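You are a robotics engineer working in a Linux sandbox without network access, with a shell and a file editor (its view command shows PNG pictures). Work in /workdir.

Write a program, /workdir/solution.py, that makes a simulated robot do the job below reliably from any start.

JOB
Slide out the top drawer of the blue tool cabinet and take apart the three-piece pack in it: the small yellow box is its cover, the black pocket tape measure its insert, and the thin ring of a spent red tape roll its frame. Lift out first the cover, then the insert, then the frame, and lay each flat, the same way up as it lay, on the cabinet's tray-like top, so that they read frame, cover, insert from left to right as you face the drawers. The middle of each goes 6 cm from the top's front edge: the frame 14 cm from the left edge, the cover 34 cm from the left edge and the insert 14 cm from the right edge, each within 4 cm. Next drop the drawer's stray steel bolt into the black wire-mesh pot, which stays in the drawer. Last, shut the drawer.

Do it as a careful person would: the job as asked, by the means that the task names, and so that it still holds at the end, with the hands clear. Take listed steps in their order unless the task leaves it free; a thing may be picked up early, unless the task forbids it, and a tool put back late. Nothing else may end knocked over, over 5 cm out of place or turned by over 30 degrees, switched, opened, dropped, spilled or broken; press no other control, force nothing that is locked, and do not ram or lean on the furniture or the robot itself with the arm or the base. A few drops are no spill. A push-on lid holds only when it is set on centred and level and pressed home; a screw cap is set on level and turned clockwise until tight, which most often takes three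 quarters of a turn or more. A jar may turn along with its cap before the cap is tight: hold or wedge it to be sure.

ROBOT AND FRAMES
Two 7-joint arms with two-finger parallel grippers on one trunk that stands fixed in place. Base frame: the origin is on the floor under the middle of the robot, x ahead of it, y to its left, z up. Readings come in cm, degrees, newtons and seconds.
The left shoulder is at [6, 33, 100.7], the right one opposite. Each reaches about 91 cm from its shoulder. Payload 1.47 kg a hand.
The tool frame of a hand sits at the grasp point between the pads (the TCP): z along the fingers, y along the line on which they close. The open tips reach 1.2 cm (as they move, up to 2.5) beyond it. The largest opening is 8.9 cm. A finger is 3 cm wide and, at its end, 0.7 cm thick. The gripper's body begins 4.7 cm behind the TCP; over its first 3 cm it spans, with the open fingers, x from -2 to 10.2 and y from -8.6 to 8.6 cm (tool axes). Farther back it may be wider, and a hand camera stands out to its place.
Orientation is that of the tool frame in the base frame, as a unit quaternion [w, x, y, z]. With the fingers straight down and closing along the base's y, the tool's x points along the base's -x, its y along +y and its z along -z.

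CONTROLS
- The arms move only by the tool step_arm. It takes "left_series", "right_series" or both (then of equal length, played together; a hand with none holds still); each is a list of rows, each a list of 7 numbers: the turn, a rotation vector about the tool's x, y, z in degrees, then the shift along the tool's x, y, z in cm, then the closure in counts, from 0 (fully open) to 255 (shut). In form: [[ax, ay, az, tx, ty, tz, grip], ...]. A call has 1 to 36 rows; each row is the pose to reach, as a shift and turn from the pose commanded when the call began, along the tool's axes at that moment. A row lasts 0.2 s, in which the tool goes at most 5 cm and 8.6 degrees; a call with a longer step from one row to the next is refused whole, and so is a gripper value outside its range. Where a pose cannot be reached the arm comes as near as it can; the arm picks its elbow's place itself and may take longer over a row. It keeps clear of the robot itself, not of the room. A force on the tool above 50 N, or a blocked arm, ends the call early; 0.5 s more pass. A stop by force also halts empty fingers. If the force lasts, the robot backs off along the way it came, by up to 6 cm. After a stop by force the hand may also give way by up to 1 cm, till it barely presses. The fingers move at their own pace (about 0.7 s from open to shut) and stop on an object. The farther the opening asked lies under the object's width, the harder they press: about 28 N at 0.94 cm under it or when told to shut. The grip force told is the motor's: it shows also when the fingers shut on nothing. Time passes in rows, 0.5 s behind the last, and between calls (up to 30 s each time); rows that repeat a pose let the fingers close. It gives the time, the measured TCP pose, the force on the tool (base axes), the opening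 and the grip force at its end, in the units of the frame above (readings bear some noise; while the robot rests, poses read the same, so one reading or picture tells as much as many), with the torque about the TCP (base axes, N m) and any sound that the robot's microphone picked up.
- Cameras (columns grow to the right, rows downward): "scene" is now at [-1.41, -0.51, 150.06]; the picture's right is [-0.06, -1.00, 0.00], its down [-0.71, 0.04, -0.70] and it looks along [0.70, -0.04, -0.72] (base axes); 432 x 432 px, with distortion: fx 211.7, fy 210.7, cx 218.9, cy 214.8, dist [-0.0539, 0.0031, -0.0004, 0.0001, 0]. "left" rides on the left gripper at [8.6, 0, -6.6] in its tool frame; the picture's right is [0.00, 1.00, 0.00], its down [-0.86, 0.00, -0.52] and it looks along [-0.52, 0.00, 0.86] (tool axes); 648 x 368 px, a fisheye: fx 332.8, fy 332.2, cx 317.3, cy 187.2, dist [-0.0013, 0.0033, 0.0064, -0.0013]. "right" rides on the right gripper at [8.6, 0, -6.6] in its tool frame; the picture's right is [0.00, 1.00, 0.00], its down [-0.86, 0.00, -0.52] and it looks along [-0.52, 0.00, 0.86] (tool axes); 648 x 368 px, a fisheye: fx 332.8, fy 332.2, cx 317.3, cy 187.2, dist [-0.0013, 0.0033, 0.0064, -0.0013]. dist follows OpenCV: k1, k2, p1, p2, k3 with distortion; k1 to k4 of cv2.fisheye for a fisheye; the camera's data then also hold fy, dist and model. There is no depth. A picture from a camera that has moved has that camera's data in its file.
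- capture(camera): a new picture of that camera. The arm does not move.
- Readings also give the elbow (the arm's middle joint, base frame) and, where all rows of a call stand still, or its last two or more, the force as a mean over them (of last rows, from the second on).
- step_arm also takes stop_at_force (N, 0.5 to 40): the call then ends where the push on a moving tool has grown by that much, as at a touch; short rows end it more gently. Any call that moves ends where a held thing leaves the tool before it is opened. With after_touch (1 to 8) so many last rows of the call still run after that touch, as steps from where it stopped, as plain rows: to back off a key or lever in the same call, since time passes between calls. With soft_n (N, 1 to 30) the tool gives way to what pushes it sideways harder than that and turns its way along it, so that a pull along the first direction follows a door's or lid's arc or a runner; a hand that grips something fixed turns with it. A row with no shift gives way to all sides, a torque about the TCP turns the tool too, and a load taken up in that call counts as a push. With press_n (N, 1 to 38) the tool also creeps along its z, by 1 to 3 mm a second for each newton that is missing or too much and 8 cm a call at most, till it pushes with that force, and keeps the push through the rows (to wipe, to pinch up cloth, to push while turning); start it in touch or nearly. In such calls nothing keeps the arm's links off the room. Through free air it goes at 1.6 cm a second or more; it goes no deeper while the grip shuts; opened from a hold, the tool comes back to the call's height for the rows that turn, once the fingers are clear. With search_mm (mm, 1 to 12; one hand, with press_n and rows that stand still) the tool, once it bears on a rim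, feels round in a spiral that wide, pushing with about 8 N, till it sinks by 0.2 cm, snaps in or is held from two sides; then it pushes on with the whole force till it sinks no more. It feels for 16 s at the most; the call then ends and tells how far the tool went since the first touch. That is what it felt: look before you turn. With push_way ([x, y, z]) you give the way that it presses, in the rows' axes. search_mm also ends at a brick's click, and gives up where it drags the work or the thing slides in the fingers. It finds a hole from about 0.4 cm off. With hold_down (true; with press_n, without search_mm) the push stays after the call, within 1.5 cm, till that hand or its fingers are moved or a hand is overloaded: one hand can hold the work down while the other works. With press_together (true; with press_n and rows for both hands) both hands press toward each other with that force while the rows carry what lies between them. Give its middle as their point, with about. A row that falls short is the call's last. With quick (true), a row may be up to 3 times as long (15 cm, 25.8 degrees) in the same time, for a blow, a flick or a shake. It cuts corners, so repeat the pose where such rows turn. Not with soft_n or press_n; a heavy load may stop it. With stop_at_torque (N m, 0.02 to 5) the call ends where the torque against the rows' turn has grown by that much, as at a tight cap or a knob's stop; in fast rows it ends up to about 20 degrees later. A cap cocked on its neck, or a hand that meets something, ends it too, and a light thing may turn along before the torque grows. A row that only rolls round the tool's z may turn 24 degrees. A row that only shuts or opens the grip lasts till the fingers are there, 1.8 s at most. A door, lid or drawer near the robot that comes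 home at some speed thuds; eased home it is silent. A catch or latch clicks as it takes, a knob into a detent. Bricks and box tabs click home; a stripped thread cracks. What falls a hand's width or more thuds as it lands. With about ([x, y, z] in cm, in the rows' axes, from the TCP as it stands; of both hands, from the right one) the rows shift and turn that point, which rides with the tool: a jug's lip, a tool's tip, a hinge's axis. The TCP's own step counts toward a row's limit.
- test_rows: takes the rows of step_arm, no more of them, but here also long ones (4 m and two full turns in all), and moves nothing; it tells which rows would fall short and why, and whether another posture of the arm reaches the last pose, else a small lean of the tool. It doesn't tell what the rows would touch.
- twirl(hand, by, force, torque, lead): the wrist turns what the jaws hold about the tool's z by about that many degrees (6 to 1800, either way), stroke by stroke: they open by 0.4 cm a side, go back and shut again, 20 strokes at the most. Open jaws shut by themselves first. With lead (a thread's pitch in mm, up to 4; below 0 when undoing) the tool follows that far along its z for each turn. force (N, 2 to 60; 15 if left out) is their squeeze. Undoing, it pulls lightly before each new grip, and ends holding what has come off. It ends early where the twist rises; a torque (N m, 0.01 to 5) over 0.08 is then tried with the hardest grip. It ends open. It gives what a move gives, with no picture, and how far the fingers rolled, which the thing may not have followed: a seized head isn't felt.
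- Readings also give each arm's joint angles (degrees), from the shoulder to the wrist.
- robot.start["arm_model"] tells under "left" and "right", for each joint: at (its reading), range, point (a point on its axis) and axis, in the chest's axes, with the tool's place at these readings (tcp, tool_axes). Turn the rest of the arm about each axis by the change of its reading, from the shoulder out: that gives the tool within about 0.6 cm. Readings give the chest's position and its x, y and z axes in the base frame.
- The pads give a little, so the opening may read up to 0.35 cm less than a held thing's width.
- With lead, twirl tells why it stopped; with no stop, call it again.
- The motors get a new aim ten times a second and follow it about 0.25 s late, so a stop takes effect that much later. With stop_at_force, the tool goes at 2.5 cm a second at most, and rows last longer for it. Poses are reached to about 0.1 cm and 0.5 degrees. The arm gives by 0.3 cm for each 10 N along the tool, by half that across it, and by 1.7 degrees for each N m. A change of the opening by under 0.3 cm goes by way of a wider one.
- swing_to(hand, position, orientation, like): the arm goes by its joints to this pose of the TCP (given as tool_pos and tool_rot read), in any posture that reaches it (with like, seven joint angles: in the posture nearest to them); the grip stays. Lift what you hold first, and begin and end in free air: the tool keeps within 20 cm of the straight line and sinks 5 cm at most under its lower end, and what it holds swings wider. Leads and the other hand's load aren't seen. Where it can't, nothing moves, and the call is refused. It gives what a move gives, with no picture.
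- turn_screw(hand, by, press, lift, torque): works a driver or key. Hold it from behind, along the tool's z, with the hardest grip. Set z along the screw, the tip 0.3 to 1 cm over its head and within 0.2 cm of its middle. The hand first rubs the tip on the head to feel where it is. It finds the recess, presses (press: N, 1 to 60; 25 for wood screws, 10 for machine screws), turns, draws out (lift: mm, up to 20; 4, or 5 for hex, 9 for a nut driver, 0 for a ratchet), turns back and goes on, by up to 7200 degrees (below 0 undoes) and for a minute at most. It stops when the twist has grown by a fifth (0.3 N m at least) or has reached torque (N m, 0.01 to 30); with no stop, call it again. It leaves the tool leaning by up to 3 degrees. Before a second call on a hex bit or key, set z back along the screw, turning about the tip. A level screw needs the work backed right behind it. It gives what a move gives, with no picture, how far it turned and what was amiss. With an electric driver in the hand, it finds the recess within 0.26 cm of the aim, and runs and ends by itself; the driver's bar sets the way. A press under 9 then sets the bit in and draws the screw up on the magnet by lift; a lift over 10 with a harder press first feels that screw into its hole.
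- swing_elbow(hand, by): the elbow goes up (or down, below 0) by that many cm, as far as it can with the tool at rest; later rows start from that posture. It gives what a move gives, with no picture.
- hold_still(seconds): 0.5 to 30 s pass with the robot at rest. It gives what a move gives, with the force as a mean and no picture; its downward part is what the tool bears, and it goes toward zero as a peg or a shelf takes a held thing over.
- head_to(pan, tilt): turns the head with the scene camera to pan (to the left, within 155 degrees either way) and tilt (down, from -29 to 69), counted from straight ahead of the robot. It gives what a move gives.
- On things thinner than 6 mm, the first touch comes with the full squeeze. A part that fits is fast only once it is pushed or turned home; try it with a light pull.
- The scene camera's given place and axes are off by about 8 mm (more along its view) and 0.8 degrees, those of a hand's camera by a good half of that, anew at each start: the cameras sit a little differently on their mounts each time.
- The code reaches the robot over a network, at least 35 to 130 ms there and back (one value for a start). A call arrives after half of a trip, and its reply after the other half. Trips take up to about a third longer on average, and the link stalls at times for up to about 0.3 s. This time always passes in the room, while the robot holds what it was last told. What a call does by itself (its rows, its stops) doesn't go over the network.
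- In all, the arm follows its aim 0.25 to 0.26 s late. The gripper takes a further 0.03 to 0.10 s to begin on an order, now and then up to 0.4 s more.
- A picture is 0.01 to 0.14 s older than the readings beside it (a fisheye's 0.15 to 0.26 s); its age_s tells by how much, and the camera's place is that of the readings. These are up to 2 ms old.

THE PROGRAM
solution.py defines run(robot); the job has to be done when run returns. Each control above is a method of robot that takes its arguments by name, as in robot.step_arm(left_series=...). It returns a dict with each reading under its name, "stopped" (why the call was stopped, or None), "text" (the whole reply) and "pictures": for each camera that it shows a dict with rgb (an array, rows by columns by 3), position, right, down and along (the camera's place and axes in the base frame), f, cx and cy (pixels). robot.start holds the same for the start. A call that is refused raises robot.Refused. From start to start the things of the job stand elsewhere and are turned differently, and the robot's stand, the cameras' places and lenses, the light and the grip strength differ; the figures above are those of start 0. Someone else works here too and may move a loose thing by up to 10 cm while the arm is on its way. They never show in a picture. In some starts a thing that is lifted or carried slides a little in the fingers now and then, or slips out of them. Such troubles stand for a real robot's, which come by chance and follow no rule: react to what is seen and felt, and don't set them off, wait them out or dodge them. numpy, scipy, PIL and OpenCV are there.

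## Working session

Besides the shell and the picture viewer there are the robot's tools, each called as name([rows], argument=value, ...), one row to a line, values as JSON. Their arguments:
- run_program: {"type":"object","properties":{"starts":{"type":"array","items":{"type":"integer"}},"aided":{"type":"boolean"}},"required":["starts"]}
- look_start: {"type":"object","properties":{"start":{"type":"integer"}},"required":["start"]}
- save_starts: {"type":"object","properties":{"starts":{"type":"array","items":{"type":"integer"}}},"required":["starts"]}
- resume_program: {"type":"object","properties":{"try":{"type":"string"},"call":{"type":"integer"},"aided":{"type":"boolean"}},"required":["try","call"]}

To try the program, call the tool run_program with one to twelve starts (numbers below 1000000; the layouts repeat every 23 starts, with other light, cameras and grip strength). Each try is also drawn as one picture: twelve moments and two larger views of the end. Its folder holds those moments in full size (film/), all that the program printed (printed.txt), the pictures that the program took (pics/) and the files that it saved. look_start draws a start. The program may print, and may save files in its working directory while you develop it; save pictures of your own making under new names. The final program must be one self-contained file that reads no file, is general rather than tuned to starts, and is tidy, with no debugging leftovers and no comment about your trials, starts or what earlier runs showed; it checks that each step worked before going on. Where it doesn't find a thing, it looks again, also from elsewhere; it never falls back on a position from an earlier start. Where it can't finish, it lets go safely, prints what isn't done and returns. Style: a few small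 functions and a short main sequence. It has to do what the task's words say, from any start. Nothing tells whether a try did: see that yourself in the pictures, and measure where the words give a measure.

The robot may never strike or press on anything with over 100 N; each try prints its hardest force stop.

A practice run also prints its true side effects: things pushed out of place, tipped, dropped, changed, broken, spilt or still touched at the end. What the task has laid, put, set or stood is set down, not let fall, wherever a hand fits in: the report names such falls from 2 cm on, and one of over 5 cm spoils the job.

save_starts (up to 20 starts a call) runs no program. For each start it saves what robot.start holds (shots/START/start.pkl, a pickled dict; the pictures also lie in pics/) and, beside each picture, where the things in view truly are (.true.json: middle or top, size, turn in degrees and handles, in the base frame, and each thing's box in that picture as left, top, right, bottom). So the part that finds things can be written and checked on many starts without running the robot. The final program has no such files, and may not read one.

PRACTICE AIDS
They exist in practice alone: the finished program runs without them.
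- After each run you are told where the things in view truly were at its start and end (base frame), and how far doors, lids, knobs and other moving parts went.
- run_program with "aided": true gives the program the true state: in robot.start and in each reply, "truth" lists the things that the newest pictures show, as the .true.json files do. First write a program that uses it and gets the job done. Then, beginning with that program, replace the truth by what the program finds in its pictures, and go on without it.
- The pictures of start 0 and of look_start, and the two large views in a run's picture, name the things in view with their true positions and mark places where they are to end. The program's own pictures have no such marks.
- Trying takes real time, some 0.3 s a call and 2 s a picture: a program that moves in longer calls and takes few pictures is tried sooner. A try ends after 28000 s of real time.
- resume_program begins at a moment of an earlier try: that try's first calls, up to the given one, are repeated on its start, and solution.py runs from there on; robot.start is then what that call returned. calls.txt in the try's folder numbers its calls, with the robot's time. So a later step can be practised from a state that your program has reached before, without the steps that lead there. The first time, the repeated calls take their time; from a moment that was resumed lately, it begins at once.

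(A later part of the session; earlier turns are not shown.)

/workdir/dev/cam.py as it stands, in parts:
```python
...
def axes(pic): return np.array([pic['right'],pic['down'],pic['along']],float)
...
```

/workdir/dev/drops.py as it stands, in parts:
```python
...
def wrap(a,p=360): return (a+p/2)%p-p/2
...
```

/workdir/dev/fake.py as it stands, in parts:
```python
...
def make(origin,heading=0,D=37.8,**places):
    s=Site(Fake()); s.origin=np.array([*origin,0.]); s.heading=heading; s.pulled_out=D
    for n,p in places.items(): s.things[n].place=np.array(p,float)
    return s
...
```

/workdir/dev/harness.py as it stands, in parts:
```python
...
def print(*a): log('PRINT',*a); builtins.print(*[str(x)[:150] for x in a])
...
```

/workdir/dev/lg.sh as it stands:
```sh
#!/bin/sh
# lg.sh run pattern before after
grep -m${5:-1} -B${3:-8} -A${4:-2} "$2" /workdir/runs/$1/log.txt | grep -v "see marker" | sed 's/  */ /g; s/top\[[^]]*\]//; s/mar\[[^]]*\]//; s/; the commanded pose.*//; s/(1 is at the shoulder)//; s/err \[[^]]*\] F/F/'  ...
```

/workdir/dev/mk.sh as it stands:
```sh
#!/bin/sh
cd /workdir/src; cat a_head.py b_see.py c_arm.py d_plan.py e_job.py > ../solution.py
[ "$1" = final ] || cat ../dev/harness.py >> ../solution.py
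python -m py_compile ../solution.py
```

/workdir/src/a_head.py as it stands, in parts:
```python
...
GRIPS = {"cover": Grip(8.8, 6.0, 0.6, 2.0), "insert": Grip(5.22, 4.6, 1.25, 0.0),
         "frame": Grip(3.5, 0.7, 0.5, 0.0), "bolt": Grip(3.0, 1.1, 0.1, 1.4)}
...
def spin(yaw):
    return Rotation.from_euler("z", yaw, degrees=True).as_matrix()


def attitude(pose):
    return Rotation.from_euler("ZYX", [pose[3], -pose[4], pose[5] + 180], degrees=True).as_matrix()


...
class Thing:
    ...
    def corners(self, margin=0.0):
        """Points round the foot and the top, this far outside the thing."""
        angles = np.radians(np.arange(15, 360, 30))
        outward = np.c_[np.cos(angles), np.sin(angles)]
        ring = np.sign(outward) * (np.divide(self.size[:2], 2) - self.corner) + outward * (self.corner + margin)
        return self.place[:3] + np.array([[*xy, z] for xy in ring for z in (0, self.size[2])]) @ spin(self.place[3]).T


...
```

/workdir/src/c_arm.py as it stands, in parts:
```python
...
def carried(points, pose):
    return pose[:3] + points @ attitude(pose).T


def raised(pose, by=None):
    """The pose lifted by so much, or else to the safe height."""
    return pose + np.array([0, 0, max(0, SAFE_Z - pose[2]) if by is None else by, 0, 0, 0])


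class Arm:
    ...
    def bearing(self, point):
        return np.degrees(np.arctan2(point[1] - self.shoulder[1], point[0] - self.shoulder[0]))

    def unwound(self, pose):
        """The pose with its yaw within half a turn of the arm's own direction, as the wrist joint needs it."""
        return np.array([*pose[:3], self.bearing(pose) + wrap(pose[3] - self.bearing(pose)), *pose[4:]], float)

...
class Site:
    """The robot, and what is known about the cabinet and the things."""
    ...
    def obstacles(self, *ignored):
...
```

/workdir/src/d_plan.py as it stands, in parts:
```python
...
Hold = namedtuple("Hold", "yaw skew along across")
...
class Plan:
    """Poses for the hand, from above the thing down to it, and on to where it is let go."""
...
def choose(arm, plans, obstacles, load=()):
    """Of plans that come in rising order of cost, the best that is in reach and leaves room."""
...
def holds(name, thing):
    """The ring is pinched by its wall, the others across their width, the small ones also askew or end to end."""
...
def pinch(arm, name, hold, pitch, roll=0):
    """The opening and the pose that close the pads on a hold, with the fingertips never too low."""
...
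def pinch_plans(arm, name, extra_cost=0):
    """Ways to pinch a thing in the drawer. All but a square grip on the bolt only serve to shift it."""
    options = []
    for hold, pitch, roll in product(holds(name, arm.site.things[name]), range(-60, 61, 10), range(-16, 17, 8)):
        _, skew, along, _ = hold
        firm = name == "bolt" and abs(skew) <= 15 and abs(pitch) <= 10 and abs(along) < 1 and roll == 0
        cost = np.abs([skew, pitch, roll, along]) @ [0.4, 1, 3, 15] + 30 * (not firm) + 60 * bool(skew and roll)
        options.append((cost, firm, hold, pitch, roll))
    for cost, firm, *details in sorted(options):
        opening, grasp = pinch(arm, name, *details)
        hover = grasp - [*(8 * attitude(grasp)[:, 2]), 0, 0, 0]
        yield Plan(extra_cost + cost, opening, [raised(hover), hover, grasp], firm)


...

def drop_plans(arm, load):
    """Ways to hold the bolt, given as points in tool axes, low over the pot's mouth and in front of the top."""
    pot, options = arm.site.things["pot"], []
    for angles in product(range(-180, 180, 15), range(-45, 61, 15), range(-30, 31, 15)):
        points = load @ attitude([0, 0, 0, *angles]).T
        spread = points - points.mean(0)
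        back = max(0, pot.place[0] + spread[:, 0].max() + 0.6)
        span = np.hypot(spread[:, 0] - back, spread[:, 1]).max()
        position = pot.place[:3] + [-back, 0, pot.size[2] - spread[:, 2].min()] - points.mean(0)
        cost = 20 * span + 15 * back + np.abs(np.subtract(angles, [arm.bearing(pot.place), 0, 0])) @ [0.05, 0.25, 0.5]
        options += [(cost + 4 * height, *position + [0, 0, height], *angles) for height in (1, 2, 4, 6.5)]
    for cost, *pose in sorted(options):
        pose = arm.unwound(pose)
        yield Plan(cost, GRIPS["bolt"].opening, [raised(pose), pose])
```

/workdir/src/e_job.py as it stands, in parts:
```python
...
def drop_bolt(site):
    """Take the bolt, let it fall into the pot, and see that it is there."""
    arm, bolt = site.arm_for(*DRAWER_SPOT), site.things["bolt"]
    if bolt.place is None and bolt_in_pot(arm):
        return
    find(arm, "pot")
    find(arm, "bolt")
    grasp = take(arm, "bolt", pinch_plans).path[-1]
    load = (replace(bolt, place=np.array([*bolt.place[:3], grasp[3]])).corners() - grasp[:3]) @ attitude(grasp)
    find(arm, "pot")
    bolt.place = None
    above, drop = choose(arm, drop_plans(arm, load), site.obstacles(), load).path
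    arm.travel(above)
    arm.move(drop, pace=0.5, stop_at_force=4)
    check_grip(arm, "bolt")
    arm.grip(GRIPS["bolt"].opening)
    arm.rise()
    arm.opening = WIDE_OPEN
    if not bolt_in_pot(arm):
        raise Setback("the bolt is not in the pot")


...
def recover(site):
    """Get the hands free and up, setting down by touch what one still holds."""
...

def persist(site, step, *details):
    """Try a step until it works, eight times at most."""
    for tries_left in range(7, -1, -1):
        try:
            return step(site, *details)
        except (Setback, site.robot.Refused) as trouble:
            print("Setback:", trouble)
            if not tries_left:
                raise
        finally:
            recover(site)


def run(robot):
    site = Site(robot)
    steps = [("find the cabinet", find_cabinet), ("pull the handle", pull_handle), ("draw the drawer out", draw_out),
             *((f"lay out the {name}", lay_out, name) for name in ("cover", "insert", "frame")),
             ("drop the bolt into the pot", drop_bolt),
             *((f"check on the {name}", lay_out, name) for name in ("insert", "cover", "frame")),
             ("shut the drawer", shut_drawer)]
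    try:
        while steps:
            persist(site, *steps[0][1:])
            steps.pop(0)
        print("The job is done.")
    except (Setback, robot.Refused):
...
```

```bash
cd /workdir; for f in runs/01[89]_start*/log.txt; do echo $f $(grep -B1 -A1 "grip right 3.0\|grip left 3.0" $f | grep SOUND); done; grep -h SOUND runs/019*/log.txt | sort | uniq -c; for s in 82 89 74; do echo == $s; W=150 dev/lg.sh 019_start$s "left the tool" 3 3 4 | grep -v "see pot\|see bolt"; done
```

```text
runs/018_start49/log.txt
runs/018_start52/log.txt
runs/018_start53/log.txt SOUND heard thud
runs/018_start54/log.txt SOUND heard thud
runs/018_start55/log.txt SOUND heard thud SOUND heard thud
runs/018_start56/log.txt
runs/018_start57/log.txt
runs/018_start60/log.txt
runs/018_start61/log.txt
runs/018_start62/log.txt SOUND heard thud
runs/018_start67/log.txt
runs/018_start68/log.txt SOUND heard thud
runs/019_start74/log.txt SOUND heard thud
runs/019_start75/log.txt SOUND heard thud
runs/019_start76/log.txt SOUND heard thud
runs/019_start81/log.txt
runs/019_start82/log.txt SOUND heard thud
runs/019_start84/log.txt
runs/019_start86/log.txt
runs/019_start87/log.txt SOUND heard thud
runs/019_start88/log.txt SOUND heard thud
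runs/019_start89/log.txt SOUND heard thud
runs/019_start90/log.txt
runs/019_start91/log.txt
     11   SOUND heard click
     11   SOUND heard thud
== 82
34 t84.6 move left [-23.3 -0.4 95.7 -1.4 30. 0. ] F [-0.2, 0.4, -1.9] gap 6.05 J [ 12 -4 33 131 -33 35 69] 
35 t86.6 move left [-23.3 -0.4 103.5 -1.5 30.1 0. ] F [-0.6, -0.4, -1.9] gap 6.01 J [ 14 -10 31 124 -22 45 58] 
 SOUND heard thud
36 t90.0 move left [ 6.8 0. 103.5 -0. 30. 0. ] F [0.1, 0.4, -1.3] gap 0.0 J [ 14 34 24 71 -34 55 46] stopped in row 15 (left hand): the held thing lef
PRINT Setback: the left hand did not get through: stopped in row 15 (left hand): the held thing left the tool
38 t93.4 move left [-27. -0.5 105.5 0. 28. 0. ] F [-0.6, -0.7, 0.7] gap 8.88 J [ 18 -15 31 123 -17 52 58] 
39 VIEW 4 D 37.65 D37.5 cov[-6.4,0.0,81.9,179.4,0.0]  ins[-23.1,-0.5,81.9,179.4,0.0] fra[-23.1,-0.5,81.9,179.4,0.0] bol[-32.1,-18.4,81.9,7.4,0.0] pot[
 see cover [-7.4 -0.1 81.9 -1.4] 0.73 err [-0.96 -0.13 0. -0.84]
--
95 t210.6 move left [-23.2 3.7 93.2 0. 15. 0. ] F [-0.3, 0.8, -0.5] gap 0.65 J [ 15 -2 25 129 -13 42 49] 
96 t213.1 move left [-23.2 3.7 103.5 0. 14.8 0. ] F [-0.3, -0.1, 0.0] gap 0.65 J [ 15 -8 24 117 -7 59 43] 
 SOUND heard thud
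97 t216.2 move left [ 6.8 24. 103.5 0. 15. 0. ] F [0.3, 2.1, -0.5] gap 0.0 J [ 5 12 13 96 -9 59 23] stopped in row 13 (left hand): the held thing left
PRINT Setback: the left hand did not get through: stopped in row 13 (left hand): the held thing left the tool
99 t219.5 move left [-26.9 -0.4 105.5 -0. 28. 0. ] F [0.2, 0.2, 0.3] gap 8.9 J [ 18 -15 30 123 -17 52 58] 
100 VIEW 12 D 37.65 D37.5 cov[7.2,0.1,96.0,-179.6,0.0]  ins[6.1,-20.0,96.0,-179.6,0.0] fra[-13.8,6.0,81.9,175.4,0.0] bol[-32.1,-18.4,81.9,7.4,0.0] pot
 see frame [-13.8 5.85 81.9 0. ] 0.56 err [-0.02 -0.15 0. 0. ]
== 89
78 t177.3 grip left 0.0 err F [-0.4, 0.5, 0.2] gap 0.64 J [ 41 7 2 130 -6 39 49] 
79 t180.1 move left [-23.6 -4.5 93. 0. 5. 0. ] F [0.1, 0.2, -0.9] gap 0.64 J [ 41 0 3 124 -5 53 47] 
 SOUND heard thud
80 t182.4 move left [-23.7 -4.5 103.5 -0.1 4.9 0.3] F [-0.2, 0.5, 0.4] gap 0.0 J [ 41 -4 4 112 -4 70 46] stopped in row 9 (left hand): the held thing 
PRINT Setback: the left hand did not get through: stopped in row 9 (left hand): the held thing left the tool
82 t184.7 move left [-27.6 -0.4 105.5 -0. 28. 0. ] F [0.1, 0.4, -0.8] gap 8.87 J [ 40 -27 11 136 -20 54 60] 
83 VIEW 10 D 38.11 D37.5 cov[7.2,-0.1,96.0,179.7,0.0]  ins[5.9,-20.1,96.0,-179.3,0.0] fra[-23.5,-0.4,81.9,-175.3,0.0] bol[-18.4,-11.0,81.9,157.7,0.0] 
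 see frame [-23.46 -0.35 81.9 0. ] 0.74 err [0.04 0.07 0. 0. ]
== 74
51 t111.7 grip right 4.9 err F [0.1, 0.1, -0.3] gap 4.95 J [ 7 -19 -15 155 -7 44 44] 
52 t113.4 move right [-15.1 -0.7 85.5 -1.4 0. 0. ] F [0.3, 0.0, 0.0] gap 4.95 J [ 7 -18 -16 155 -7 43 44] 4 
53 t115.0 grip right 0.0 err F [0.8, 0.3, 0.8] gap 4.59 J [ 7 -18 -16 155 -7 43 44] 
54 t117.7 move right [-15.1 -0.7 93.5 -1.4 0. 0. ] F [0.4, 0.5, 0.6] gap 0.03 J [ 6 -27 -14 147 -7 59 44] stopped in row 11 (right hand): the held thi
PRINT Setback: the right hand did not get through: stopped in row 11 (right hand): the held thing left the tool
55 t120.0 move right [-15.1 -0.7 103.5 -1.6 -0.3 0.1] F [-0.4, -0.9, 0.7] gap 0.03 J [ 6 -31 -11 133 -6 77 44] 
57 t122.4 move right [-19.1 -0.7 105.5 -0. 28. 0. ] F [-0.2, -0.3, -0.5] gap 8.89 J [ 4 -53 6 150 -19 66 59] 
58 VIEW 7 D 29.86 D29.2 cov[7.2,0.1,96.0,179.6,0.0]  ins[-15.6,-1.1,81.9,-170.4,0.0] fra[-15.5,-1.0,81.9,178.6,0.0] bol[-4.3,-4.5,81.9,158.6,0.0] pot[
```

```bash
cd /workdir; python - <<'EOF'
import re
p='src/d_plan.py'; s=open(p).read()
s=s.replace('''    options = []
    for hold, pitch, roll in product(holds(name, arm.site.things[name]), range(-60, 61, 10), range(-16, 17, 8)):
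        _, skew, along, _ = hold
''','''    thing, options = arm.site.things[name], []
    for hold, pitch, roll in product(holds(name, thing), range(-60, 61, 10), range(-16, 17, 8)):
        yaw, skew, along, _ = hold
''')
s=s.replace('''        options.append((cost, firm, hold, pitch, roll))
''','''        head_at_camera = firm and abs(wrap(yaw - thing.place[3])) < 90
        options.append((cost + 12 * head_at_camera, firm, hold, pitch, roll))
''')
old=s[s.index('def drop_plans'):]
new='''def drop_plans(arm, load, head):
    """Ways to hold the bolt low over the pot's mouth and in front of the top.

    Its points and the way to its head are given in tool axes. A raised head would catch on the opening fingers.
    """
    pot, options = arm.site.things["pot"], []
    for angles in product(range(-180, 180, 15), range(-60, 61, 15), range(-30, 31, 15)):
        turn = attitude([0, 0, 0, *angles])
        points = load @ turn.T
        spread = points - points.mean(0)
        back = max(0, pot.place[0] + spread[:, 0].max() + 0.6)
        span = np.hypot(spread[:, 0] - back, spread[:, 1]).max()
        position = pot.place[:3] + [-back, 0, pot.size[2] - spread[:, 2].min()] - points.mean(0)
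        cost = 20 * span + 15 * back + 200 * max(0, turn[2] @ head - 0.2)
        cost += np.abs(np.subtract(angles, [arm.bearing(pot.place), 0, 0])) @ [0.05, 0.25, 0.5]
        options += [(cost + 4 * height, *position + [0, 0, height], *angles) for height in (1, 2, 4, 5, 6.5)]
    for cost, *pose in sorted(options):
        pose = arm.unwound(pose)
        yield Plan(cost, GRIPS["bolt"].opening, [raised(pose), pose])


'''
s=s.replace(old,new)
open(p,'w').write(s)
p='src/e_job.py'; s=open(p).read()
s=s.replace('''    load = (replace(bolt, place=np.array([*bolt.place[:3], grasp[3]])).corners() - grasp[:3]) @ attitude(grasp)
''','''    bolt.place[3] += wrap(grasp[3] - bolt.place[3], 180)  # the pads have set it square
    load, head = (bolt.corners() - grasp[:3]) @ attitude(grasp), spin(bolt.place[3])[:, 0] @ attitude(grasp)
''').replace("drop_plans(arm, load),","drop_plans(arm, load, head),")
open(p,'w').write(s)
EOF
dev/mk.sh; cat dev/fake.py | head -60; tail -c 300 src/d_plan.py | cat -A | tail -4
```

```text
import pickle,numpy as np,time,sys
np.set_printoptions(precision=1,suppress=True,linewidth=200)
ns={}
for f in 'a_head b_see c_arm d_plan e_job'.split(): exec(open(f'/workdir/src/{f}.py').read(),ns)
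ns['lens_error']=lambda p:np.zeros(3)
globals().update({k:v for k,v in ns.items() if not k.startswith('__')})
class Fake:
    start=pickle.load(open('/workdir/shots/0/start.pkl','rb'))
    def test_rows(s,**k): return {'text':''}
def make(origin,heading=0,D=37.8,**places):
    s=Site(Fake()); s.origin=np.array([*origin,0.]); s.heading=heading; s.pulled_out=D
    for n,p in places.items(): s.things[n].place=np.array(p,float)
    return s
def near_arm(s,x,y): return min(s.arms,key=lambda a:np.hypot(*(a.shoulder[:2]-[x,y])))
def plan(s,name):
    arm=near_arm(s,*(DRAWER_SPOT if name=='bolt' else (6,GOAL_Y[name]))); t=time.time()
    ob=s.obstacles(*((name,'frame') if name=='insert' else (name,)))
    try: p=choose(arm,(pinch_plans if name=='bolt' else piece_plans)(arm,name),ob)
    except Setback: return None,None,time.time()-t
    q=None
    if not p.firm:
        try: q=choose(arm,shift_plans(s,name,p),s.obstacles(name))
        except Setback: pass
    p.room=clearance(fill(hand_parts(p.opening)),p.path,ob)
    return p,q,time.time()-t
def show(tag,r):
    p,q,t=r
    print(tag,'NONE' if p is None else f"cost {p.cost:.0f} firm {p.firm} room {p.room:.2f} open {p.opening:.1f} {p.path[2]} "+(f"-> {p.path[-1]}" if p.firm else f"slide {None if q is None else (len(q.path),q.path[-1][:2])}"),f'{t:.1f}s')
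if __name__=='__main__':
    F=81.9; M=(-21,20,F,0)
    for D in (37.5,37.9,38.5):
        show(f'52 D{D}',plan(make((73.8,0),D=D,cover=(-23.2,-.3,84.5,0),pot=(-11.5,2.7,F,0),marker=M,bolt=(-2,-18.7,F,100)),'cover'))
    show('52 ins',plan(make((73.8,0),insert=(-23.2,-.3,F,0),pot=(-11.5,2.7,F,0),marker=M,cover=(7,0,96,0)),'insert'))
    show('52 fra',plan(make((73.8,0),frame=(-23.2,-.3,F,0),pot=(-11.5,2.7,F,0),marker=M,cover=(7,0,96,0)),'frame'))
    show('52 bolt',plan(make((73.8,0),bolt=(-2,-18.7,F,100),pot=(-11.5,2.7,F,0),marker=M,insert=(6,-20,96,0)),'bolt'))
    show('56',plan(make((68.8,5),insert=(-3.1,-13.1,F,200),pot=(-6.6,-25.5,F,0),frame=(-23,0,F,0),cover=(7.2,0,96,0)),'insert'))
    show('67',plan(make((73.8,0),cover=(-.4,1.6,F,8),pot=(-3.3,-11.3,F,0),frame=(-23,0,F,0),insert=(-23,0,F,0)),'cover'))
    show('53',plan(make((68.8,0),bolt=(-32.5,-22.1,F,112),pot=(-12,-25,F,0)),'bolt'))
    show('55',plan(make((63.8,10),bolt=(-2.1,12,F,83),pot=(-5.3,-6.4,F,0),cover=(7.2,0,96,0),marker=M),'bolt'))
    show('38',plan(make((68.8,5),bolt=(-34.4,-19.4,F,88),pot=(-15.2,-16,F,0)),'bolt'))
        pose = arm.unwound(pose)$
        yield Plan(cost, GRIPS["bolt"].opening, [raised(pose), pose])$
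$
$
```

```bash
cd /workdir/dev; cat > t_drop.py <<'EOF'
from fake import *
F=81.9
for org in ((63.8,5),(73.8,0)):
  for c,y in ((-6,-10),(-3.4,-10),(-2,-9),(-1.2,-4),(0,-8.7),(1,-8),(0,-22),(-1,10)):
    for hs,gp in ((1,0),(-1,0),(-1,10)):
        s=make(org,pot=(c,y,F,0),cover=(7.2,0,96,0),insert=(6,-20,96,0),frame=(7,20,96,0),bolt=(-20,-10,F,0 if hs>0 else 180))
        arm=s.arms[0]; bolt=s.things['bolt']
        _,grasp=pinch(arm,'bolt',Hold(0,0,0,0),gp)
        load, head = (bolt.corners() - grasp[:3]) @ attitude(grasp), spin(bolt.place[3])[:, 0] @ attitude(grasp)
        bolt.place=None; t=time.time()
        try: p=choose(arm,drop_plans(arm,load,head),s.obstacles(),load)
        except Setback: print(org,c,y,hs,gp,'NONE'); continue
        d=p.path[-1]; pts=carried(load,d)
        print(org,c,y,'head',hs,gp,'cost %.0f'%p.cost,d,'rise %.2f'%(attitude(d)[2]@head),'centre',pts.mean(0)-[c,y,91.7],'span %.1f'%np.hypot(*(pts[:,:2]-[c,y]).T).max(),'%.1fs'%(time.time()-t))
EOF
python t_drop.py
```

```text
(63.8, 5) -6 -10 head 1 0 cost 68 [ -6.  -10.   96.3  30.    0.    0. ] rise 0.00 centre [-0.   0.   2.9] span 3.0 0.6s
(63.8, 5) -6 -10 head -1 0 cost 68 [ -6.  -10.   96.3  30.    0.    0. ] rise 0.00 centre [0.  0.  2.9] span 3.0 0.7s
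(63.8, 5) -6 -10 head -1 10 cost 70 [-5.9 -9.9 97.  30.   0.   0. ] rise 0.17 centre [0.  0.  3.3] span 3.1 0.6s
(63.8, 5) -3.4 -10 head 1 0 cost 76 [ -4.9  -9.6  97.5 165.  -60.    0. ] rise -0.87 centre [0.  0.  4.9] span 2.3 1.0s
(63.8, 5) -3.4 -10 head -1 0 cost 70 [ -4.9 -10.4  97.5  15.   60.    0. ] rise -0.87 centre [0.  0.  4.9] span 2.3 0.6s
(63.8, 5) -3.4 -10 head -1 10 cost 77 [ -5.  -10.   97.6  -0.   60.    0. ] rise -0.77 centre [0.  0.  4.8] span 2.6 1.6s
(63.8, 5) -2 -9 head 1 0 cost 89 [ -2.   -9.  100.8  90.    0.    0. ] rise 0.00 centre [-0.  -0.   7.4] span 3.0 1.2s
(63.8, 5) -2 -9 head -1 0 cost 91 [ -2.  -10.5 102.   90.   60.    0. ] rise -0.87 centre [0.  0.  9.4] span 2.3 1.1s
(63.8, 5) -2 -9 head -1 10 cost 91 [ -2.   -8.8 101.5  90.    0.    0. ] rise 0.17 centre [ 0.  -0.   7.8] span 3.1 0.8s
(63.8, 5) -1.2 -4 head 1 0 cost 107 [ -1.6  -5.2 102.1 -90.  -45.    0. ] rise -0.71 centre [-0.4  0.   9.1] span 2.9 0.9s
(63.8, 5) -1.2 -4 head -1 0 cost 100 [ -1.6  -5.5 102.   90.   60.    0. ] rise -0.87 centre [-0.4  0.   9.4] span 2.5 0.7s
(63.8, 5) -1.2 -4 head -1 10 cost 102 [ -1.6  -4.3 101.2  90.   15.    0. ] rise -0.09 centre [-0.4 -0.   7.6] span 3.2 0.6s
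(63.8, 5) 0 -8.7 head 1 0 cost 128 [ -1.6  -8.7 100.8  90.    0.    0. ] rise 0.00 centre [-1.6 -0.   7.4] span 3.8 0.6s
(63.8, 5) 0 -8.7 head -1 0 cost 128 [ -1.6  -8.7 100.8  90.    0.    0. ] rise 0.00 centre [-1.6 -0.   7.4] span 3.8 0.6s
(63.8, 5) 0 -8.7 head -1 10 cost 130 [ -1.6  -8.5 101.5  90.    0.    0. ] rise 0.17 centre [-1.6 -0.   7.8] span 3.8 0.6s
(63.8, 5) 1 -8 head 1 0 cost 158 [ -1.6  -8.  100.8  90.    0.    0. ] rise 0.00 centre [-2.6 -0.   7.4] span 4.5 0.7s
(63.8, 5) 1 -8 head -1 0 cost 158 [ -1.6  -8.  100.8  90.    0.    0. ] rise 0.00 centre [-2.6  0.   7.4] span 4.5 0.6s
(63.8, 5) 1 -8 head -1 10 cost 162 [ -1.6  -8.2 101.5 -90.    0.    0. ] rise 0.17 centre [-2.6  0.   7.8] span 4.6 0.6s
(63.8, 5) 0 -22 head 1 0 cost 129 [ -1.6 -22.  100.8  90.    0.    0. ] rise 0.00 centre [-1.6  0.   7.4] span 3.8 0.7s
(63.8, 5) 0 -22 head -1 0 cost 129 [ -1.6 -22.  100.8  90.    0.    0. ] rise 0.00 centre [-1.6  0.   7.4] span 3.8 0.7s
(63.8, 5) 0 -22 head -1 10 cost 130 [ -1.6 -21.8 101.5  90.    0.    0. ] rise 0.17 centre [-1.6  0.   7.8] span 3.8 0.7s
(63.8, 5) -1 10 head 1 0 cost 112 [ -1.6   8.8 102.1 -90.  -45.    0. ] rise -0.71 centre [-0.6  0.   9.1] span 3.0 0.7s
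(63.8, 5) -1 10 head -1 0 cost 105 [ -1.6   8.5 102.   90.   60.    0. ] rise -0.87 centre [-0.6  0.   9.4] span 2.6 0.6s
(63.8, 5) -1 10 head -1 10 cost 110 [ -1.6   8.4 102.1  90.   60.    0. ] rise -0.77 centre [-0.6  0.   9.3] span 2.9 0.5s
(73.8, 0) -6 -10 head 1 0 cost 75 [ -6.8  -8.7  97.5 120.  -60.    0. ] rise -0.87 centre [0.  0.  4.9] span 2.3 0.5s
(73.8, 0) -6 -10 head -1 0 cost 70 [ -7.5 -10.4  97.5  15.   60.    0. ] rise -0.87 centre [0.  0.  4.9] span 2.3 0.5s
(73.8, 0) -6 -10 head -1 10 cost 73 [ -6.3 -10.1  96.7  15.   15.    0. ] rise -0.09 centre [0.  0.  3.1] span 3.1 0.6s
(73.8, 0) -3.4 -10 head 1 0 cost 83 [ -4.2  -8.7  99.5 120.  -60.    0. ] rise -0.87 centre [-0.   0.   6.9] span 2.3 1.2s
(73.8, 0) -3.4 -10 head -1 0 cost 70 [ -4.9 -10.4  97.5  15.   60.    0. ] rise -0.87 centre [0.  0.  4.9] span 2.3 0.5s
(73.8, 0) -3.4 -10 head -1 10 cost 77 [ -5.  -10.   97.6   0.   60.    0. ] rise -0.77 centre [0.  0.  4.8] span 2.6 0.9s
(73.8, 0) -2 -9 head 1 0 cost 96 [  -2.5  -10.5  102.  -105.   -60.     0. ] rise -0.87 centre [-0.1 -0.   9.4] span 2.4 1.0s
(73.8, 0) -2 -9 head -1 0 cost 91 [ -2.  -10.5 102.   90.   60.    0. ] rise -0.87 centre [0.  0.  9.4] span 2.3 0.9s
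(73.8, 0) -2 -9 head -1 10 cost 97 [ -2.  -10.6 102.1  90.   60.    0. ] rise -0.77 centre [0.  0.  9.3] span 2.6 0.8s
(73.8, 0) -1.2 -4 head 1 0 cost 107 [ -1.6  -5.2 102.1 -90.  -45.    0. ] rise -0.71 centre [-0.4  0.   9.1] span 2.9 0.5s
(73.8, 0) -1.2 -4 head -1 0 cost 100 [ -1.6  -5.5 102.   90.   60.    0. ] rise -0.87 centre [-0.4  0.   9.4] span 2.5 0.5s
(73.8, 0) -1.2 -4 head -1 10 cost 106 [ -1.6  -5.6 102.1  90.   60.    0. ] rise -0.77 centre [-0.4  0.   9.3] span 2.8 0.5s
(73.8, 0) 0 -8.7 head 1 0 cost 139 [ -1.6  -9.9 102.1 -90.  -45.    0. ] rise -0.71 centre [-1.6  0.   9.1] span 3.6 0.7s
(73.8, 0) 0 -8.7 head -1 0 cost 135 [ -1.6 -10.2 102.   90.   60.    0. ] rise -0.87 centre [-1.6  0.   9.4] span 3.3 0.5s
(73.8, 0) 0 -8.7 head -1 10 cost 139 [ -1.6 -10.3 102.1  90.   60.    0. ] rise -0.77 centre [-1.6  0.   9.3] span 3.5 0.6s
(73.8, 0) 1 -8 head 1 0 cost 169 [ -1.6  -9.2 102.1 -90.  -45.    0. ] rise -0.71 centre [-2.6  0.   9.1] span 4.4 0.7s
(73.8, 0) 1 -8 head -1 0 cost 166 [ -1.6  -9.5 102.   90.   60.    0. ] rise -0.87 centre [-2.6  0.   9.4] span 4.1 0.6s
(73.8, 0) 1 -8 head -1 10 cost 169 [ -1.6  -9.6 102.1  90.   60.    0. ] rise -0.77 centre [-2.6  0.   9.3] span 4.3 0.6s
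(73.8, 0) 0 -22 head 1 0 cost 138 [ -1.6 -23.2 102.1 -90.  -45.    0. ] rise -0.71 centre [-1.6  0.   9.1] span 3.6 0.8s
(73.8, 0) 0 -22 head -1 0 cost 135 [ -1.6 -23.5 102.   90.   60.    0. ] rise -0.87 centre [-1.6  0.   9.4] span 3.3 0.6s
(73.8, 0) 0 -22 head -1 10 cost 139 [ -1.6 -23.6 102.1  90.   60.    0. ] rise -0.77 centre [-1.6  0.   9.3] span 3.5 0.6s
(73.8, 0) -1 10 head 1 0 cost 121 [ -2.2   8.5 102.1 -90.  -60.   15. ] rise -0.87 centre [-0.8 -0.   9.5] span 2.7 0.7s
(73.8, 0) -1 10 head -1 0 cost 118 [ -2.2   8.5 102.1  90.   60.  -15. ] rise -0.87 centre [-0.8 -0.   9.5] span 2.7 0.7s
(73.8, 0) -1 10 head -1 10 cost 126 [ -2.4   8.4 102.2  90.   60.  -15. ] rise -0.77 centre [-0.9 -0.   9.4] span 3.1 0.8s
```

```bash
cd /workdir; python - <<'EOF'
p='src/d_plan.py'; s=open(p).read()
s=s.replace("range(-180, 180, 15), range(-60, 61, 15), range(-30, 31, 15)","range(-180, 180, 15), range(-45, 61, 15), range(-30, 31, 15)")
open(p,'w').write(s)
p='src/e_job.py'; s=open(p).read()
old=s[s.index('def persist'):]
new='''def persist(site, step, *details):
    """Try a step until it works, eight times at most, and tell whether it did."""
    for _ in range(8):
        try:
            try:
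                step(site, *details)
            finally:
                recover(site)
            return True
        except (Setback, site.robot.Refused) as trouble:
            print("Setback:", trouble)
    return False


def run(robot):
    site = Site(robot)
    steps = [("find the cabinet", find_cabinet), ("pull the handle", pull_handle), ("draw the drawer out", draw_out),
             *((f"lay out the {name}", lay_out, name) for name in ("cover", "insert", "frame")),
             ("drop the bolt into the pot", drop_bolt),
             *((f"check on the {name}", lay_out, name) for name in ("insert", "cover", "frame")),
             ("shut the drawer", shut_drawer)]
    while steps and persist(site, *steps[0][1:]):
        steps.pop(0)
    print("Not done: " + "; ".join(step[0] for step in steps) if steps else "The job is done.")
'''
s=s.replace(old,new)
open(p,'w').write(s)
EOF
dev/mk.sh; awk 'length>120{print FILENAME": "FNR": "length}' src/*.py
```

```text
src/b_see.py: 26: 121
src/c_arm.py: 11: 121
src/c_arm.py: 12: 125
src/c_arm.py: 14: 126
src/c_arm.py: 15: 122
src/c_arm.py: 54: 125
src/c_arm.py: 191: 122
```

run_program(starts=[81,86,104,109,111,106,101,94,105,114,113,96], aided=true)

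```text
start 81: the program ran to its end; ended at 407 s after 193 calls; force stops 0; side effects: none; picture: runs/020_start81/film.png
truly, at the start (base frame, cm): top tool cabinet drawer middle [76.2, 5.0, 85.2], slid to 0.0 (shut 0.0, open 37.5); tool cabinet top top [86.8, 5.0, 96.0], turned -90.0 degrees
truly, at the end (base frame, cm): top tool cabinet drawer middle [76.2, 5.0, 85.2], slid to -0.0 (shut 0.0, open 37.5); washer box middle [71.6, 5.3, 97.5], turned 165.0 degrees; tool cabinet top top [86.8, 5.0, 96.0], turned -90.0 degrees; pocket tape measure middle [69.7, -14.5, 97.3], turned -180.0 degrees; spent tape roll middle [71.1, 25.3, 97.0], turned 176.0 degrees; bolt middle [100.4, 2.3, 82.9], turned 91.0 degrees; pen pot middle [100.1, 1.8, 86.8], turned -56.0 degrees; second tool cabinet drawer middle [76.2, 5.0, 72.6], slid to 0.0 (shut 0.0, open 37.5); marker pen middle [77.9, 25.0, 82.8], turned 180.0 degrees
truly, parts that move: top tool cabinet drawer slides from 0 (shut) to 375 (open) mm: 0 at the start, 0 to 375 on the way, -0 at the end; second tool cabinet drawer slides from 0 (shut) to 375 (open) mm: 0 at the start, 0 to 0 on the way, 0 at the end; third tool cabinet drawer slides from 0 (shut) to 375 (open) mm: 0 at the start, 0 to 0 on the way, 0 at the end
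Setback: the bolt is not in the pot
The job is done.

start 86: the program ran to its end; ended at 370 s after 170 calls; force stops 0; side effects: none; picture: runs/020_start86/film.png
truly, at the start (base frame, cm): top tool cabinet drawer middle [81.2, 5.0, 85.2], slid to 0.0 (shut 0.0, open 37.5); tool cabinet top top [91.8, 5.0, 96.0], turned -90.0 degrees
truly, at the end (base frame, cm): top tool cabinet drawer middle [81.2, 5.0, 85.2], slid to -0.0 (shut 0.0, open 37.5); washer box middle [76.7, 5.5, 97.5], turned 165.0 degrees; tool cabinet top top [91.8, 5.0, 96.0], turned -90.0 degrees; pocket tape measure middle [74.7, -14.5, 97.3], turned -180.0 degrees; spent tape roll middle [76.2, 25.4, 97.0], turned 175.0 degrees; bolt middle [107.6, -2.8, 83.0], turned 45.0 degrees; pen pot middle [106.7, -2.9, 86.8], turned 64.0 degrees; second tool cabinet drawer middle [81.2, 5.0, 72.6], slid to 0.0 (shut 0.0, open 37.5); marker pen middle [82.9, 25.0, 82.8], turned 180.0 degrees
truly, parts that move: top tool cabinet drawer slides from 0 (shut) to 375 (open) mm: 0 at the start, 0 to 375 on the way, -0 at the end; second tool cabinet drawer slides from 0 (shut) to 375 (open) mm: 0 at the start, 0 to 0 on the way, 0 at the end; third tool cabinet drawer slides from 0 (shut) to 375 (open) mm: 0 at the start, 0 to 0 on the way, 0 at the end
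Setback: the bolt had to be shifted into the open first
The job is done.

start 104: the program ran to its end; ended at 316 s after 143 calls; force stops 0; side effects: none; picture: runs/020_start104/film.png
truly, at the start (base frame, cm): top tool cabinet drawer middle [76.2, 5.0, 85.2], slid to 0.0 (shut 0.0, open 37.5); tool cabinet top top [86.8, 5.0, 96.0], turned -90.0 degrees
truly, at the end (base frame, cm): top tool cabinet drawer middle [76.2, 5.0, 85.2], slid to -0.0 (shut 0.0, open 37.5); washer box middle [71.3, 4.9, 97.5], turned 180.0 degrees; tool cabinet top top [86.8, 5.0, 96.0], turned -90.0 degrees; pocket tape measure middle [69.8, -15.2, 97.3], turned -179.0 degrees; spent tape roll middle [71.4, 25.0, 97.0], turned -179.0 degrees; bolt middle [99.7, 2.1, 83.2], turned 155.0 degrees; pen pot middle [100.2, 1.6, 86.8], turned -53.0 degrees; second tool cabinet drawer middle [76.2, 5.0, 72.6], slid to 0.0 (shut 0.0, open 37.5); marker pen middle [77.9, 25.0, 82.8], turned -180.0 degrees
truly, parts that move: top tool cabinet drawer slides from 0 (shut) to 375 (open) mm: 0 at the start, 0 to 375 on the way, -0 at the end; second tool cabinet drawer slides from 0 (shut) to 375 (open) mm: 0 at the start, 0 to 0 on the way, 0 at the end; third tool cabinet drawer slides from 0 (shut) to 375 (open) mm: 0 at the start, 0 to 0 on the way, 0 at the end
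The job is done.

start 109: the program ran to its end; ended at 583 s after 260 calls; force stops 0; side effects: none; picture: runs/020_start109/film.png
truly, at the start (base frame, cm): top tool cabinet drawer middle [81.2, 5.0, 85.2], slid to 0.0 (shut 0.0, open 37.5); tool cabinet top top [91.8, 5.0, 96.0], turned -90.0 degrees
truly, at the end (base frame, cm): top tool cabinet drawer middle [81.2, 5.0, 85.2], slid to -0.0 (shut 0.0, open 37.5); washer box middle [75.7, 5.7, 97.5], turned -180.0 degrees; tool cabinet top top [91.8, 5.0, 96.0], turned -90.0 degrees; pocket tape measure middle [74.9, -14.2, 97.3], turned 180.0 degrees; spent tape roll middle [76.3, 25.7, 97.0], turned 173.0 degrees; bolt middle [107.4, -3.3, 82.9], turned 66.0 degrees; pen pot middle [106.8, -2.9, 86.8], turned 66.0 degrees; second tool cabinet drawer middle [81.2, 5.0, 72.6], slid to 0.0 (shut 0.0, open 37.5); marker pen middle [82.9, 25.0, 82.8], turned 180.0 degrees
truly, parts that move: top tool cabinet drawer slides from 0 (shut) to 375 (open) mm: 0 at the start, 0 to 375 on the way, -0 at the end; second tool cabinet drawer slides from 0 (shut) to 375 (open) mm: 0 at the start, 0 to 0 on the way, 0 at the end; third tool cabinet drawer slides from 0 (shut) to 375 (open) mm: 0 at the start, 0 to 0 on the way, 0 at the end
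Setback: the bolt had to be shifted into the open first
Setback: the right hand did not get through: stopped in row 9 (right hand): the held thing left the tool; the commanded pose is now the measured one
Setback: the right hand did not get through: stopped in row 2 (right hand): the held thing left the tool; the commanded pose is now the measured one
Setback: the cover has been moved
The job is done.

start 111: the program ran to its end; ended at 418 s after 211 calls; force stops 0; side effects: none; picture: runs/020_start111/film.png
truly, at the start (base frame, cm): top tool cabinet drawer middle [60.9, -60.9, 85.2], slid to 0.0 (shut 0.0, open 37.5); tool cabinet top top [68.4, -68.4, 96.0], turned -135.0 degrees
truly, at the end (base frame, cm): top tool cabinet drawer middle [60.9, -60.9, 85.2], slid to -0.0 (shut 0.0, open 37.5); washer box middle [57.3, -57.3, 97.5], turned 135.0 degrees; tool cabinet top top [68.4, -68.4, 96.0], turned -135.0 degrees; pocket tape measure middle [42.4, -70.6, 97.3], turned 135.0 degrees; spent tape roll middle [71.3, -43.1, 97.0], turned 137.0 degrees; second tool cabinet drawer middle [60.9, -60.9, 72.6], slid to 0.0 (shut 0.0, open 37.5)
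truly, parts that move: top tool cabinet drawer slides from 0 (shut) to 375 (open) mm: 0 at the start, 0 to 347.2 on the way, -0 at the end; second tool cabinet drawer slides from 0 (shut) to 375 (open) mm: 0 at the start, 0 to 0 on the way, 0 at the end; third tool cabinet drawer slides from 0 (shut) to 375 (open) mm: 0 at the start, 0 to 0 on the way, 0 at the end; fourth tool cabinet drawer slides from 0 (shut) to 375 (open) mm: 0 at the start, 0 to 0 on the way, 0 at the end
Setback: the right hand did not get through: stopped in row 12 (right hand): the held thing left the tool; the commanded pose is now the measured one
Setback: the right hand did not get through: stopped in row 9 (right hand): the held thing left the tool; the commanded pose is now the measured one
Setback: the right hand did not get through: stopped in row 9 (right hand): the held thing left the tool; the commanded pose is now the measured one
The job is done.

start 106: the program ran to its end; ended at 347 s after 154 calls; force stops 0; side effects: none; picture: runs/020_start106/film.png
truly, at the start (base frame, cm): top tool cabinet drawer middle [76.2, 5.0, 85.2], slid to 0.0 (shut 0.0, open 37.5); tool cabinet top top [86.8, 5.0, 96.0], turned -90.0 degrees
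truly, at the end (base frame, cm): top tool cabinet drawer middle [76.2, 5.0, 85.2], slid to -0.0 (shut 0.0, open 37.5); washer box middle [70.6, 4.8, 97.5], turned -180.0 degrees; tool cabinet top top [86.8, 5.0, 96.0], turned -90.0 degrees; pocket tape measure middle [69.7, -15.2, 97.3], turned -180.0 degrees; spent tape roll middle [70.5, 25.0, 97.0], turned -163.0 degrees; bolt middle [100.9, 5.3, 83.2], turned 27.0 degrees; pen pot middle [100.7, 4.5, 86.8], turned 137.0 degrees; marker pen middle [77.9, 25.0, 82.8], turned 180.0 degrees; second tool cabinet drawer middle [76.2, 5.0, 72.6], slid to 0.0 (shut 0.0, open 37.5)
truly, parts that move: top tool cabinet drawer slides from 0 (shut) to 375 (open) mm: 0 at the start, 0 to 375 on the way, -0 at the end; second tool cabinet drawer slides from 0 (shut) to 375 (open) mm: 0 at the start, 0 to 0 on the way, 0 at the end; third tool cabinet drawer slides from 0 (shut) to 375 (open) mm: 0 at the start, 0 to 0 on the way, 0 at the end
Setback: the left hand did not get through: stopped in row 9 (left hand): the held thing left the tool; the commanded pose is now the measured one
The job is done.

start 101: the program ran to its end; ended at 310 s after 141 calls; force stops 0; side effects: none; picture: runs/020_start101/film.png
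truly, at the start (base frame, cm): top tool cabinet drawer middle [76.2, 10.0, 85.2], slid to 0.0 (shut 0.0, open 37.5); tool cabinet top top [86.8, 10.0, 96.0], turned -90.0 degrees
truly, at the end (base frame, cm): top tool cabinet drawer middle [76.2, 10.0, 85.2], slid to -0.0 (shut 0.0, open 37.5); washer box middle [71.2, 9.3, 97.5], turned -180.0 degrees; tool cabinet top top [86.8, 10.0, 96.0], turned -90.0 degrees; pocket tape measure middle [69.8, -10.4, 97.3], turned -180.0 degrees; spent tape roll middle [70.9, 29.7, 97.0], turned -176.0 degrees; bolt middle [95.9, 2.3, 82.9], turned -145.0 degrees; pen pot middle [96.0, 2.9, 86.8], turned 98.0 degrees; second tool cabinet drawer middle [76.2, 10.0, 72.6], slid to 0.0 (shut 0.0, open 37.5); marker pen middle [77.9, 30.0, 82.8], turned 180.0 degrees
truly, parts that move: top tool cabinet drawer slides from 0 (shut) to 375 (open) mm: 0 at the start, 0 to 375 on the way, -0 at the end; second tool cabinet drawer slides from 0 (shut) to 375 (open) mm: 0 at the start, 0 to 0 on the way, 0 at the end; third tool cabinet drawer slides from 0 (shut) to 375 (open) mm: 0 at the start, 0 to 0 on the way, 0 at the end
The job is done.

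start 94: the program ran to its end; ended at 319 s after 143 calls; force stops 0; side effects: none; picture: runs/020_start94/film.png
truly, at the start (base frame, cm): top tool cabinet drawer middle [76.2, 5.0, 85.2], slid to 0.0 (shut 0.0, open 37.5); tool cabinet top top [86.8, 5.0, 96.0], turned -90.0 degrees
truly, at the end (base frame, cm): top tool cabinet drawer middle [76.2, 5.0, 85.2], slid to -0.0 (shut 0.0, open 37.5); washer box middle [70.8, 5.1, 97.5], turned -180.0 degrees; tool cabinet top top [86.8, 5.0, 96.0], turned -90.0 degrees; pocket tape measure middle [69.6, -14.8, 97.3], turned -179.0 degrees; spent tape roll middle [70.6, 25.3, 97.0], turned -150.0 degrees; bolt middle [99.4, 5.5, 82.9], turned 14.0 degrees; pen pot middle [99.3, 5.1, 86.8], turned 154.0 degrees; second tool cabinet drawer middle [76.2, 5.0, 72.6], slid to 0.0 (shut 0.0, open 37.5); marker pen middle [77.9, 25.0, 82.8], turned -180.0 degrees
truly, parts that move: top tool cabinet drawer slides from 0 (shut) to 375 (open) mm: 0 at the start, 0 to 375 on the way, -0 at the end; second tool cabinet drawer slides from 0 (shut) to 375 (open) mm: 0 at the start, 0 to 0 on the way, 0 at the end; third tool cabinet drawer slides from 0 (shut) to 375 (open) mm: 0 at the start, 0 to 0 on the way, 0 at the end
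The job is done.

start 105: the program ran to its end; ended at 306 s after 148 calls; force stops 0; side effects: none; picture: runs/020_start105/film.png
truly, at the start (base frame, cm): top tool cabinet drawer middle [81.2, 0.0, 85.2], slid to 0.0 (shut 0.0, open 37.5); tool cabinet top top [91.8, 0.0, 96.0], turned -90.0 degrees
truly, at the end (base frame, cm): top tool cabinet drawer middle [81.2, 0.0, 85.2], slid to -0.0 (shut 0.0, open 37.5); washer box middle [76.6, -0.4, 97.5], turned -165.0 degrees; tool cabinet top top [91.8, 0.0, 96.0], turned -90.0 degrees; pocket tape measure middle [74.8, -20.4, 97.3], turned 180.0 degrees; spent tape roll middle [76.5, 19.8, 97.0], turned -174.0 degrees; bolt middle [104.2, -9.1, 82.8], turned 14.0 degrees; pen pot middle [103.7, -9.6, 86.8], turned -15.0 degrees; marker pen middle [82.9, 20.0, 82.8], turned 180.0 degrees; second tool cabinet drawer middle [81.2, 0.0, 72.6], slid to 0.0 (shut 0.0, open 37.5)
truly, parts that move: top tool cabinet drawer slides from 0 (shut) to 375 (open) mm: 0 at the start, 0 to 375 on the way, -0 at the end; second tool cabinet drawer slides from 0 (shut) to 375 (open) mm: 0 at the start, 0 to 0 on the way, 0 at the end; third tool cabinet drawer slides from 0 (shut) to 375 (open) mm: 0 at the start, 0 to 0 on the way, 0 at the end
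The job is done.

start 114: the program ran to its end; ended at 381 s after 172 calls; force stops 0; side effects: none; picture: runs/020_start114/film.png
truly, at the start (base frame, cm): top tool cabinet drawer middle [81.2, 0.0, 85.2], slid to 0.0 (shut 0.0, open 37.5); tool cabinet top top [91.8, 0.0, 96.0], turned -90.0 degrees
truly, at the end (base frame, cm): top tool cabinet drawer middle [81.2, 0.0, 85.2], slid to -0.0 (shut 0.0, open 37.5); washer box middle [75.3, 0.5, 97.5], turned 179.0 degrees; tool cabinet top top [91.8, 0.0, 96.0], turned -90.0 degrees; pocket tape measure middle [74.3, -19.4, 97.3], turned 180.0 degrees; spent tape roll middle [75.7, 20.8, 97.0], turned -174.0 degrees; bolt middle [103.3, -14.9, 82.8], turned -18.0 degrees; pen pot middle [103.4, -13.6, 86.8], turned 42.0 degrees; marker pen middle [82.9, 20.0, 82.8], turned 180.0 degrees; second tool cabinet drawer middle [81.2, 0.0, 72.6], slid to 0.0 (shut 0.0, open 37.5)
truly, parts that move: top tool cabinet drawer slides from 0 (shut) to 375 (open) mm: 0 at the start, 0 to 375 on the way, -0 at the end; second tool cabinet drawer slides from 0 (shut) to 375 (open) mm: 0 at the start, 0 to 0 on the way, 0 at the end; third tool cabinet drawer slides from 0 (shut) to 375 (open) mm: 0 at the start, 0 to 0 on the way, 0 at the end
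Setback: the bolt had to be shifted into the open first
The job is done.

start 113: the program ran to its end; ended at 416 s after 188 calls; force stops 0; side effects: none; picture: runs/020_start113/film.png
truly, at the start (base frame, cm): top tool cabinet drawer middle [86.2, 0.0, 85.2], slid to 0.0 (shut 0.0, open 37.5); tool cabinet top top [96.8, 0.0, 96.0], turned -90.0 degrees
truly, at the end (base frame, cm): top tool cabinet drawer middle [86.2, 0.0, 85.2], slid to -0.0 (shut 0.0, open 37.5); washer box middle [81.8, -0.1, 97.5], turned -165.0 degrees; tool cabinet top top [96.8, 0.0, 96.0], turned -90.0 degrees; pocket tape measure middle [79.9, -20.1, 97.3], turned 180.0 degrees; spent tape roll middle [81.9, 20.1, 97.0], turned -174.0 degrees; bolt middle [108.5, -11.2, 82.9], turned 40.0 degrees; pen pot middle [108.6, -10.7, 86.8], turned -135.0 degrees; marker pen middle [87.9, 20.0, 82.8], turned 180.0 degrees; second tool cabinet drawer middle [86.2, 0.0, 72.6], slid to 0.0 (shut 0.0, open 37.5)
truly, parts that move: top tool cabinet drawer slides from 0 (shut) to 375 (open) mm: 0 at the start, 0 to 375 on the way, -0 at the end; second tool cabinet drawer slides from 0 (shut) to 375 (open) mm: 0 at the start, 0 to 0 on the way, 0 at the end; third tool cabinet drawer slides from 0 (shut) to 375 (open) mm: 0 at the start, 0 to 0 on the way, 0 at the end
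Setback: the bolt had to be shifted into the open first
Setback: the bolt had to be shifted into the open first
The job is done.

start 96: the program ran to its end; ended at 404 s after 186 calls; force stops 0; side effects: none; picture: runs/020_start96/film.png
truly, at the start (base frame, cm): top tool cabinet drawer middle [81.2, 5.0, 85.2], slid to 0.0 (shut 0.0, open 37.5); tool cabinet top top [91.8, 5.0, 96.0], turned -90.0 degrees
truly, at the end (base frame, cm): top tool cabinet drawer middle [81.2, 5.0, 85.2], slid to -0.0 (shut 0.0, open 37.5); washer box middle [75.9, 5.4, 97.5], turned -180.0 degrees; tool cabinet top top [91.8, 5.0, 96.0], turned -90.0 degrees; pocket tape measure middle [74.7, -14.7, 97.3], turned -164.0 degrees; spent tape roll middle [76.1, 25.1, 97.0], turned 175.0 degrees; bolt middle [101.3, -20.1, 82.9], turned 33.0 degrees; pen pot middle [101.3, -20.9, 86.8], turned 91.0 degrees; second tool cabinet drawer middle [81.2, 5.0, 72.6], slid to 0.0 (shut 0.0, open 37.5); marker pen middle [82.9, 25.0, 82.8], turned 180.0 degrees
truly, parts that move: top tool cabinet drawer slides from 0 (shut) to 375 (open) mm: 0 at the start, 0 to 375 on the way, -0 at the end; second tool cabinet drawer slides from 0 (shut) to 375 (open) mm: 0 at the start, 0 to 0 on the way, 0 at the end; third tool cabinet drawer slides from 0 (shut) to 375 (open) mm: 0 at the start, 0 to 0 on the way, 0 at the end; fourth tool cabinet drawer slides from 0 (shut) to 375 (open) mm: 0 at the start, 0 to 0 on the way, 0 at the end
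Setback: the bolt had to be shifted into the open first
Setback: the hand does not hold the bolt
The job is done.
```

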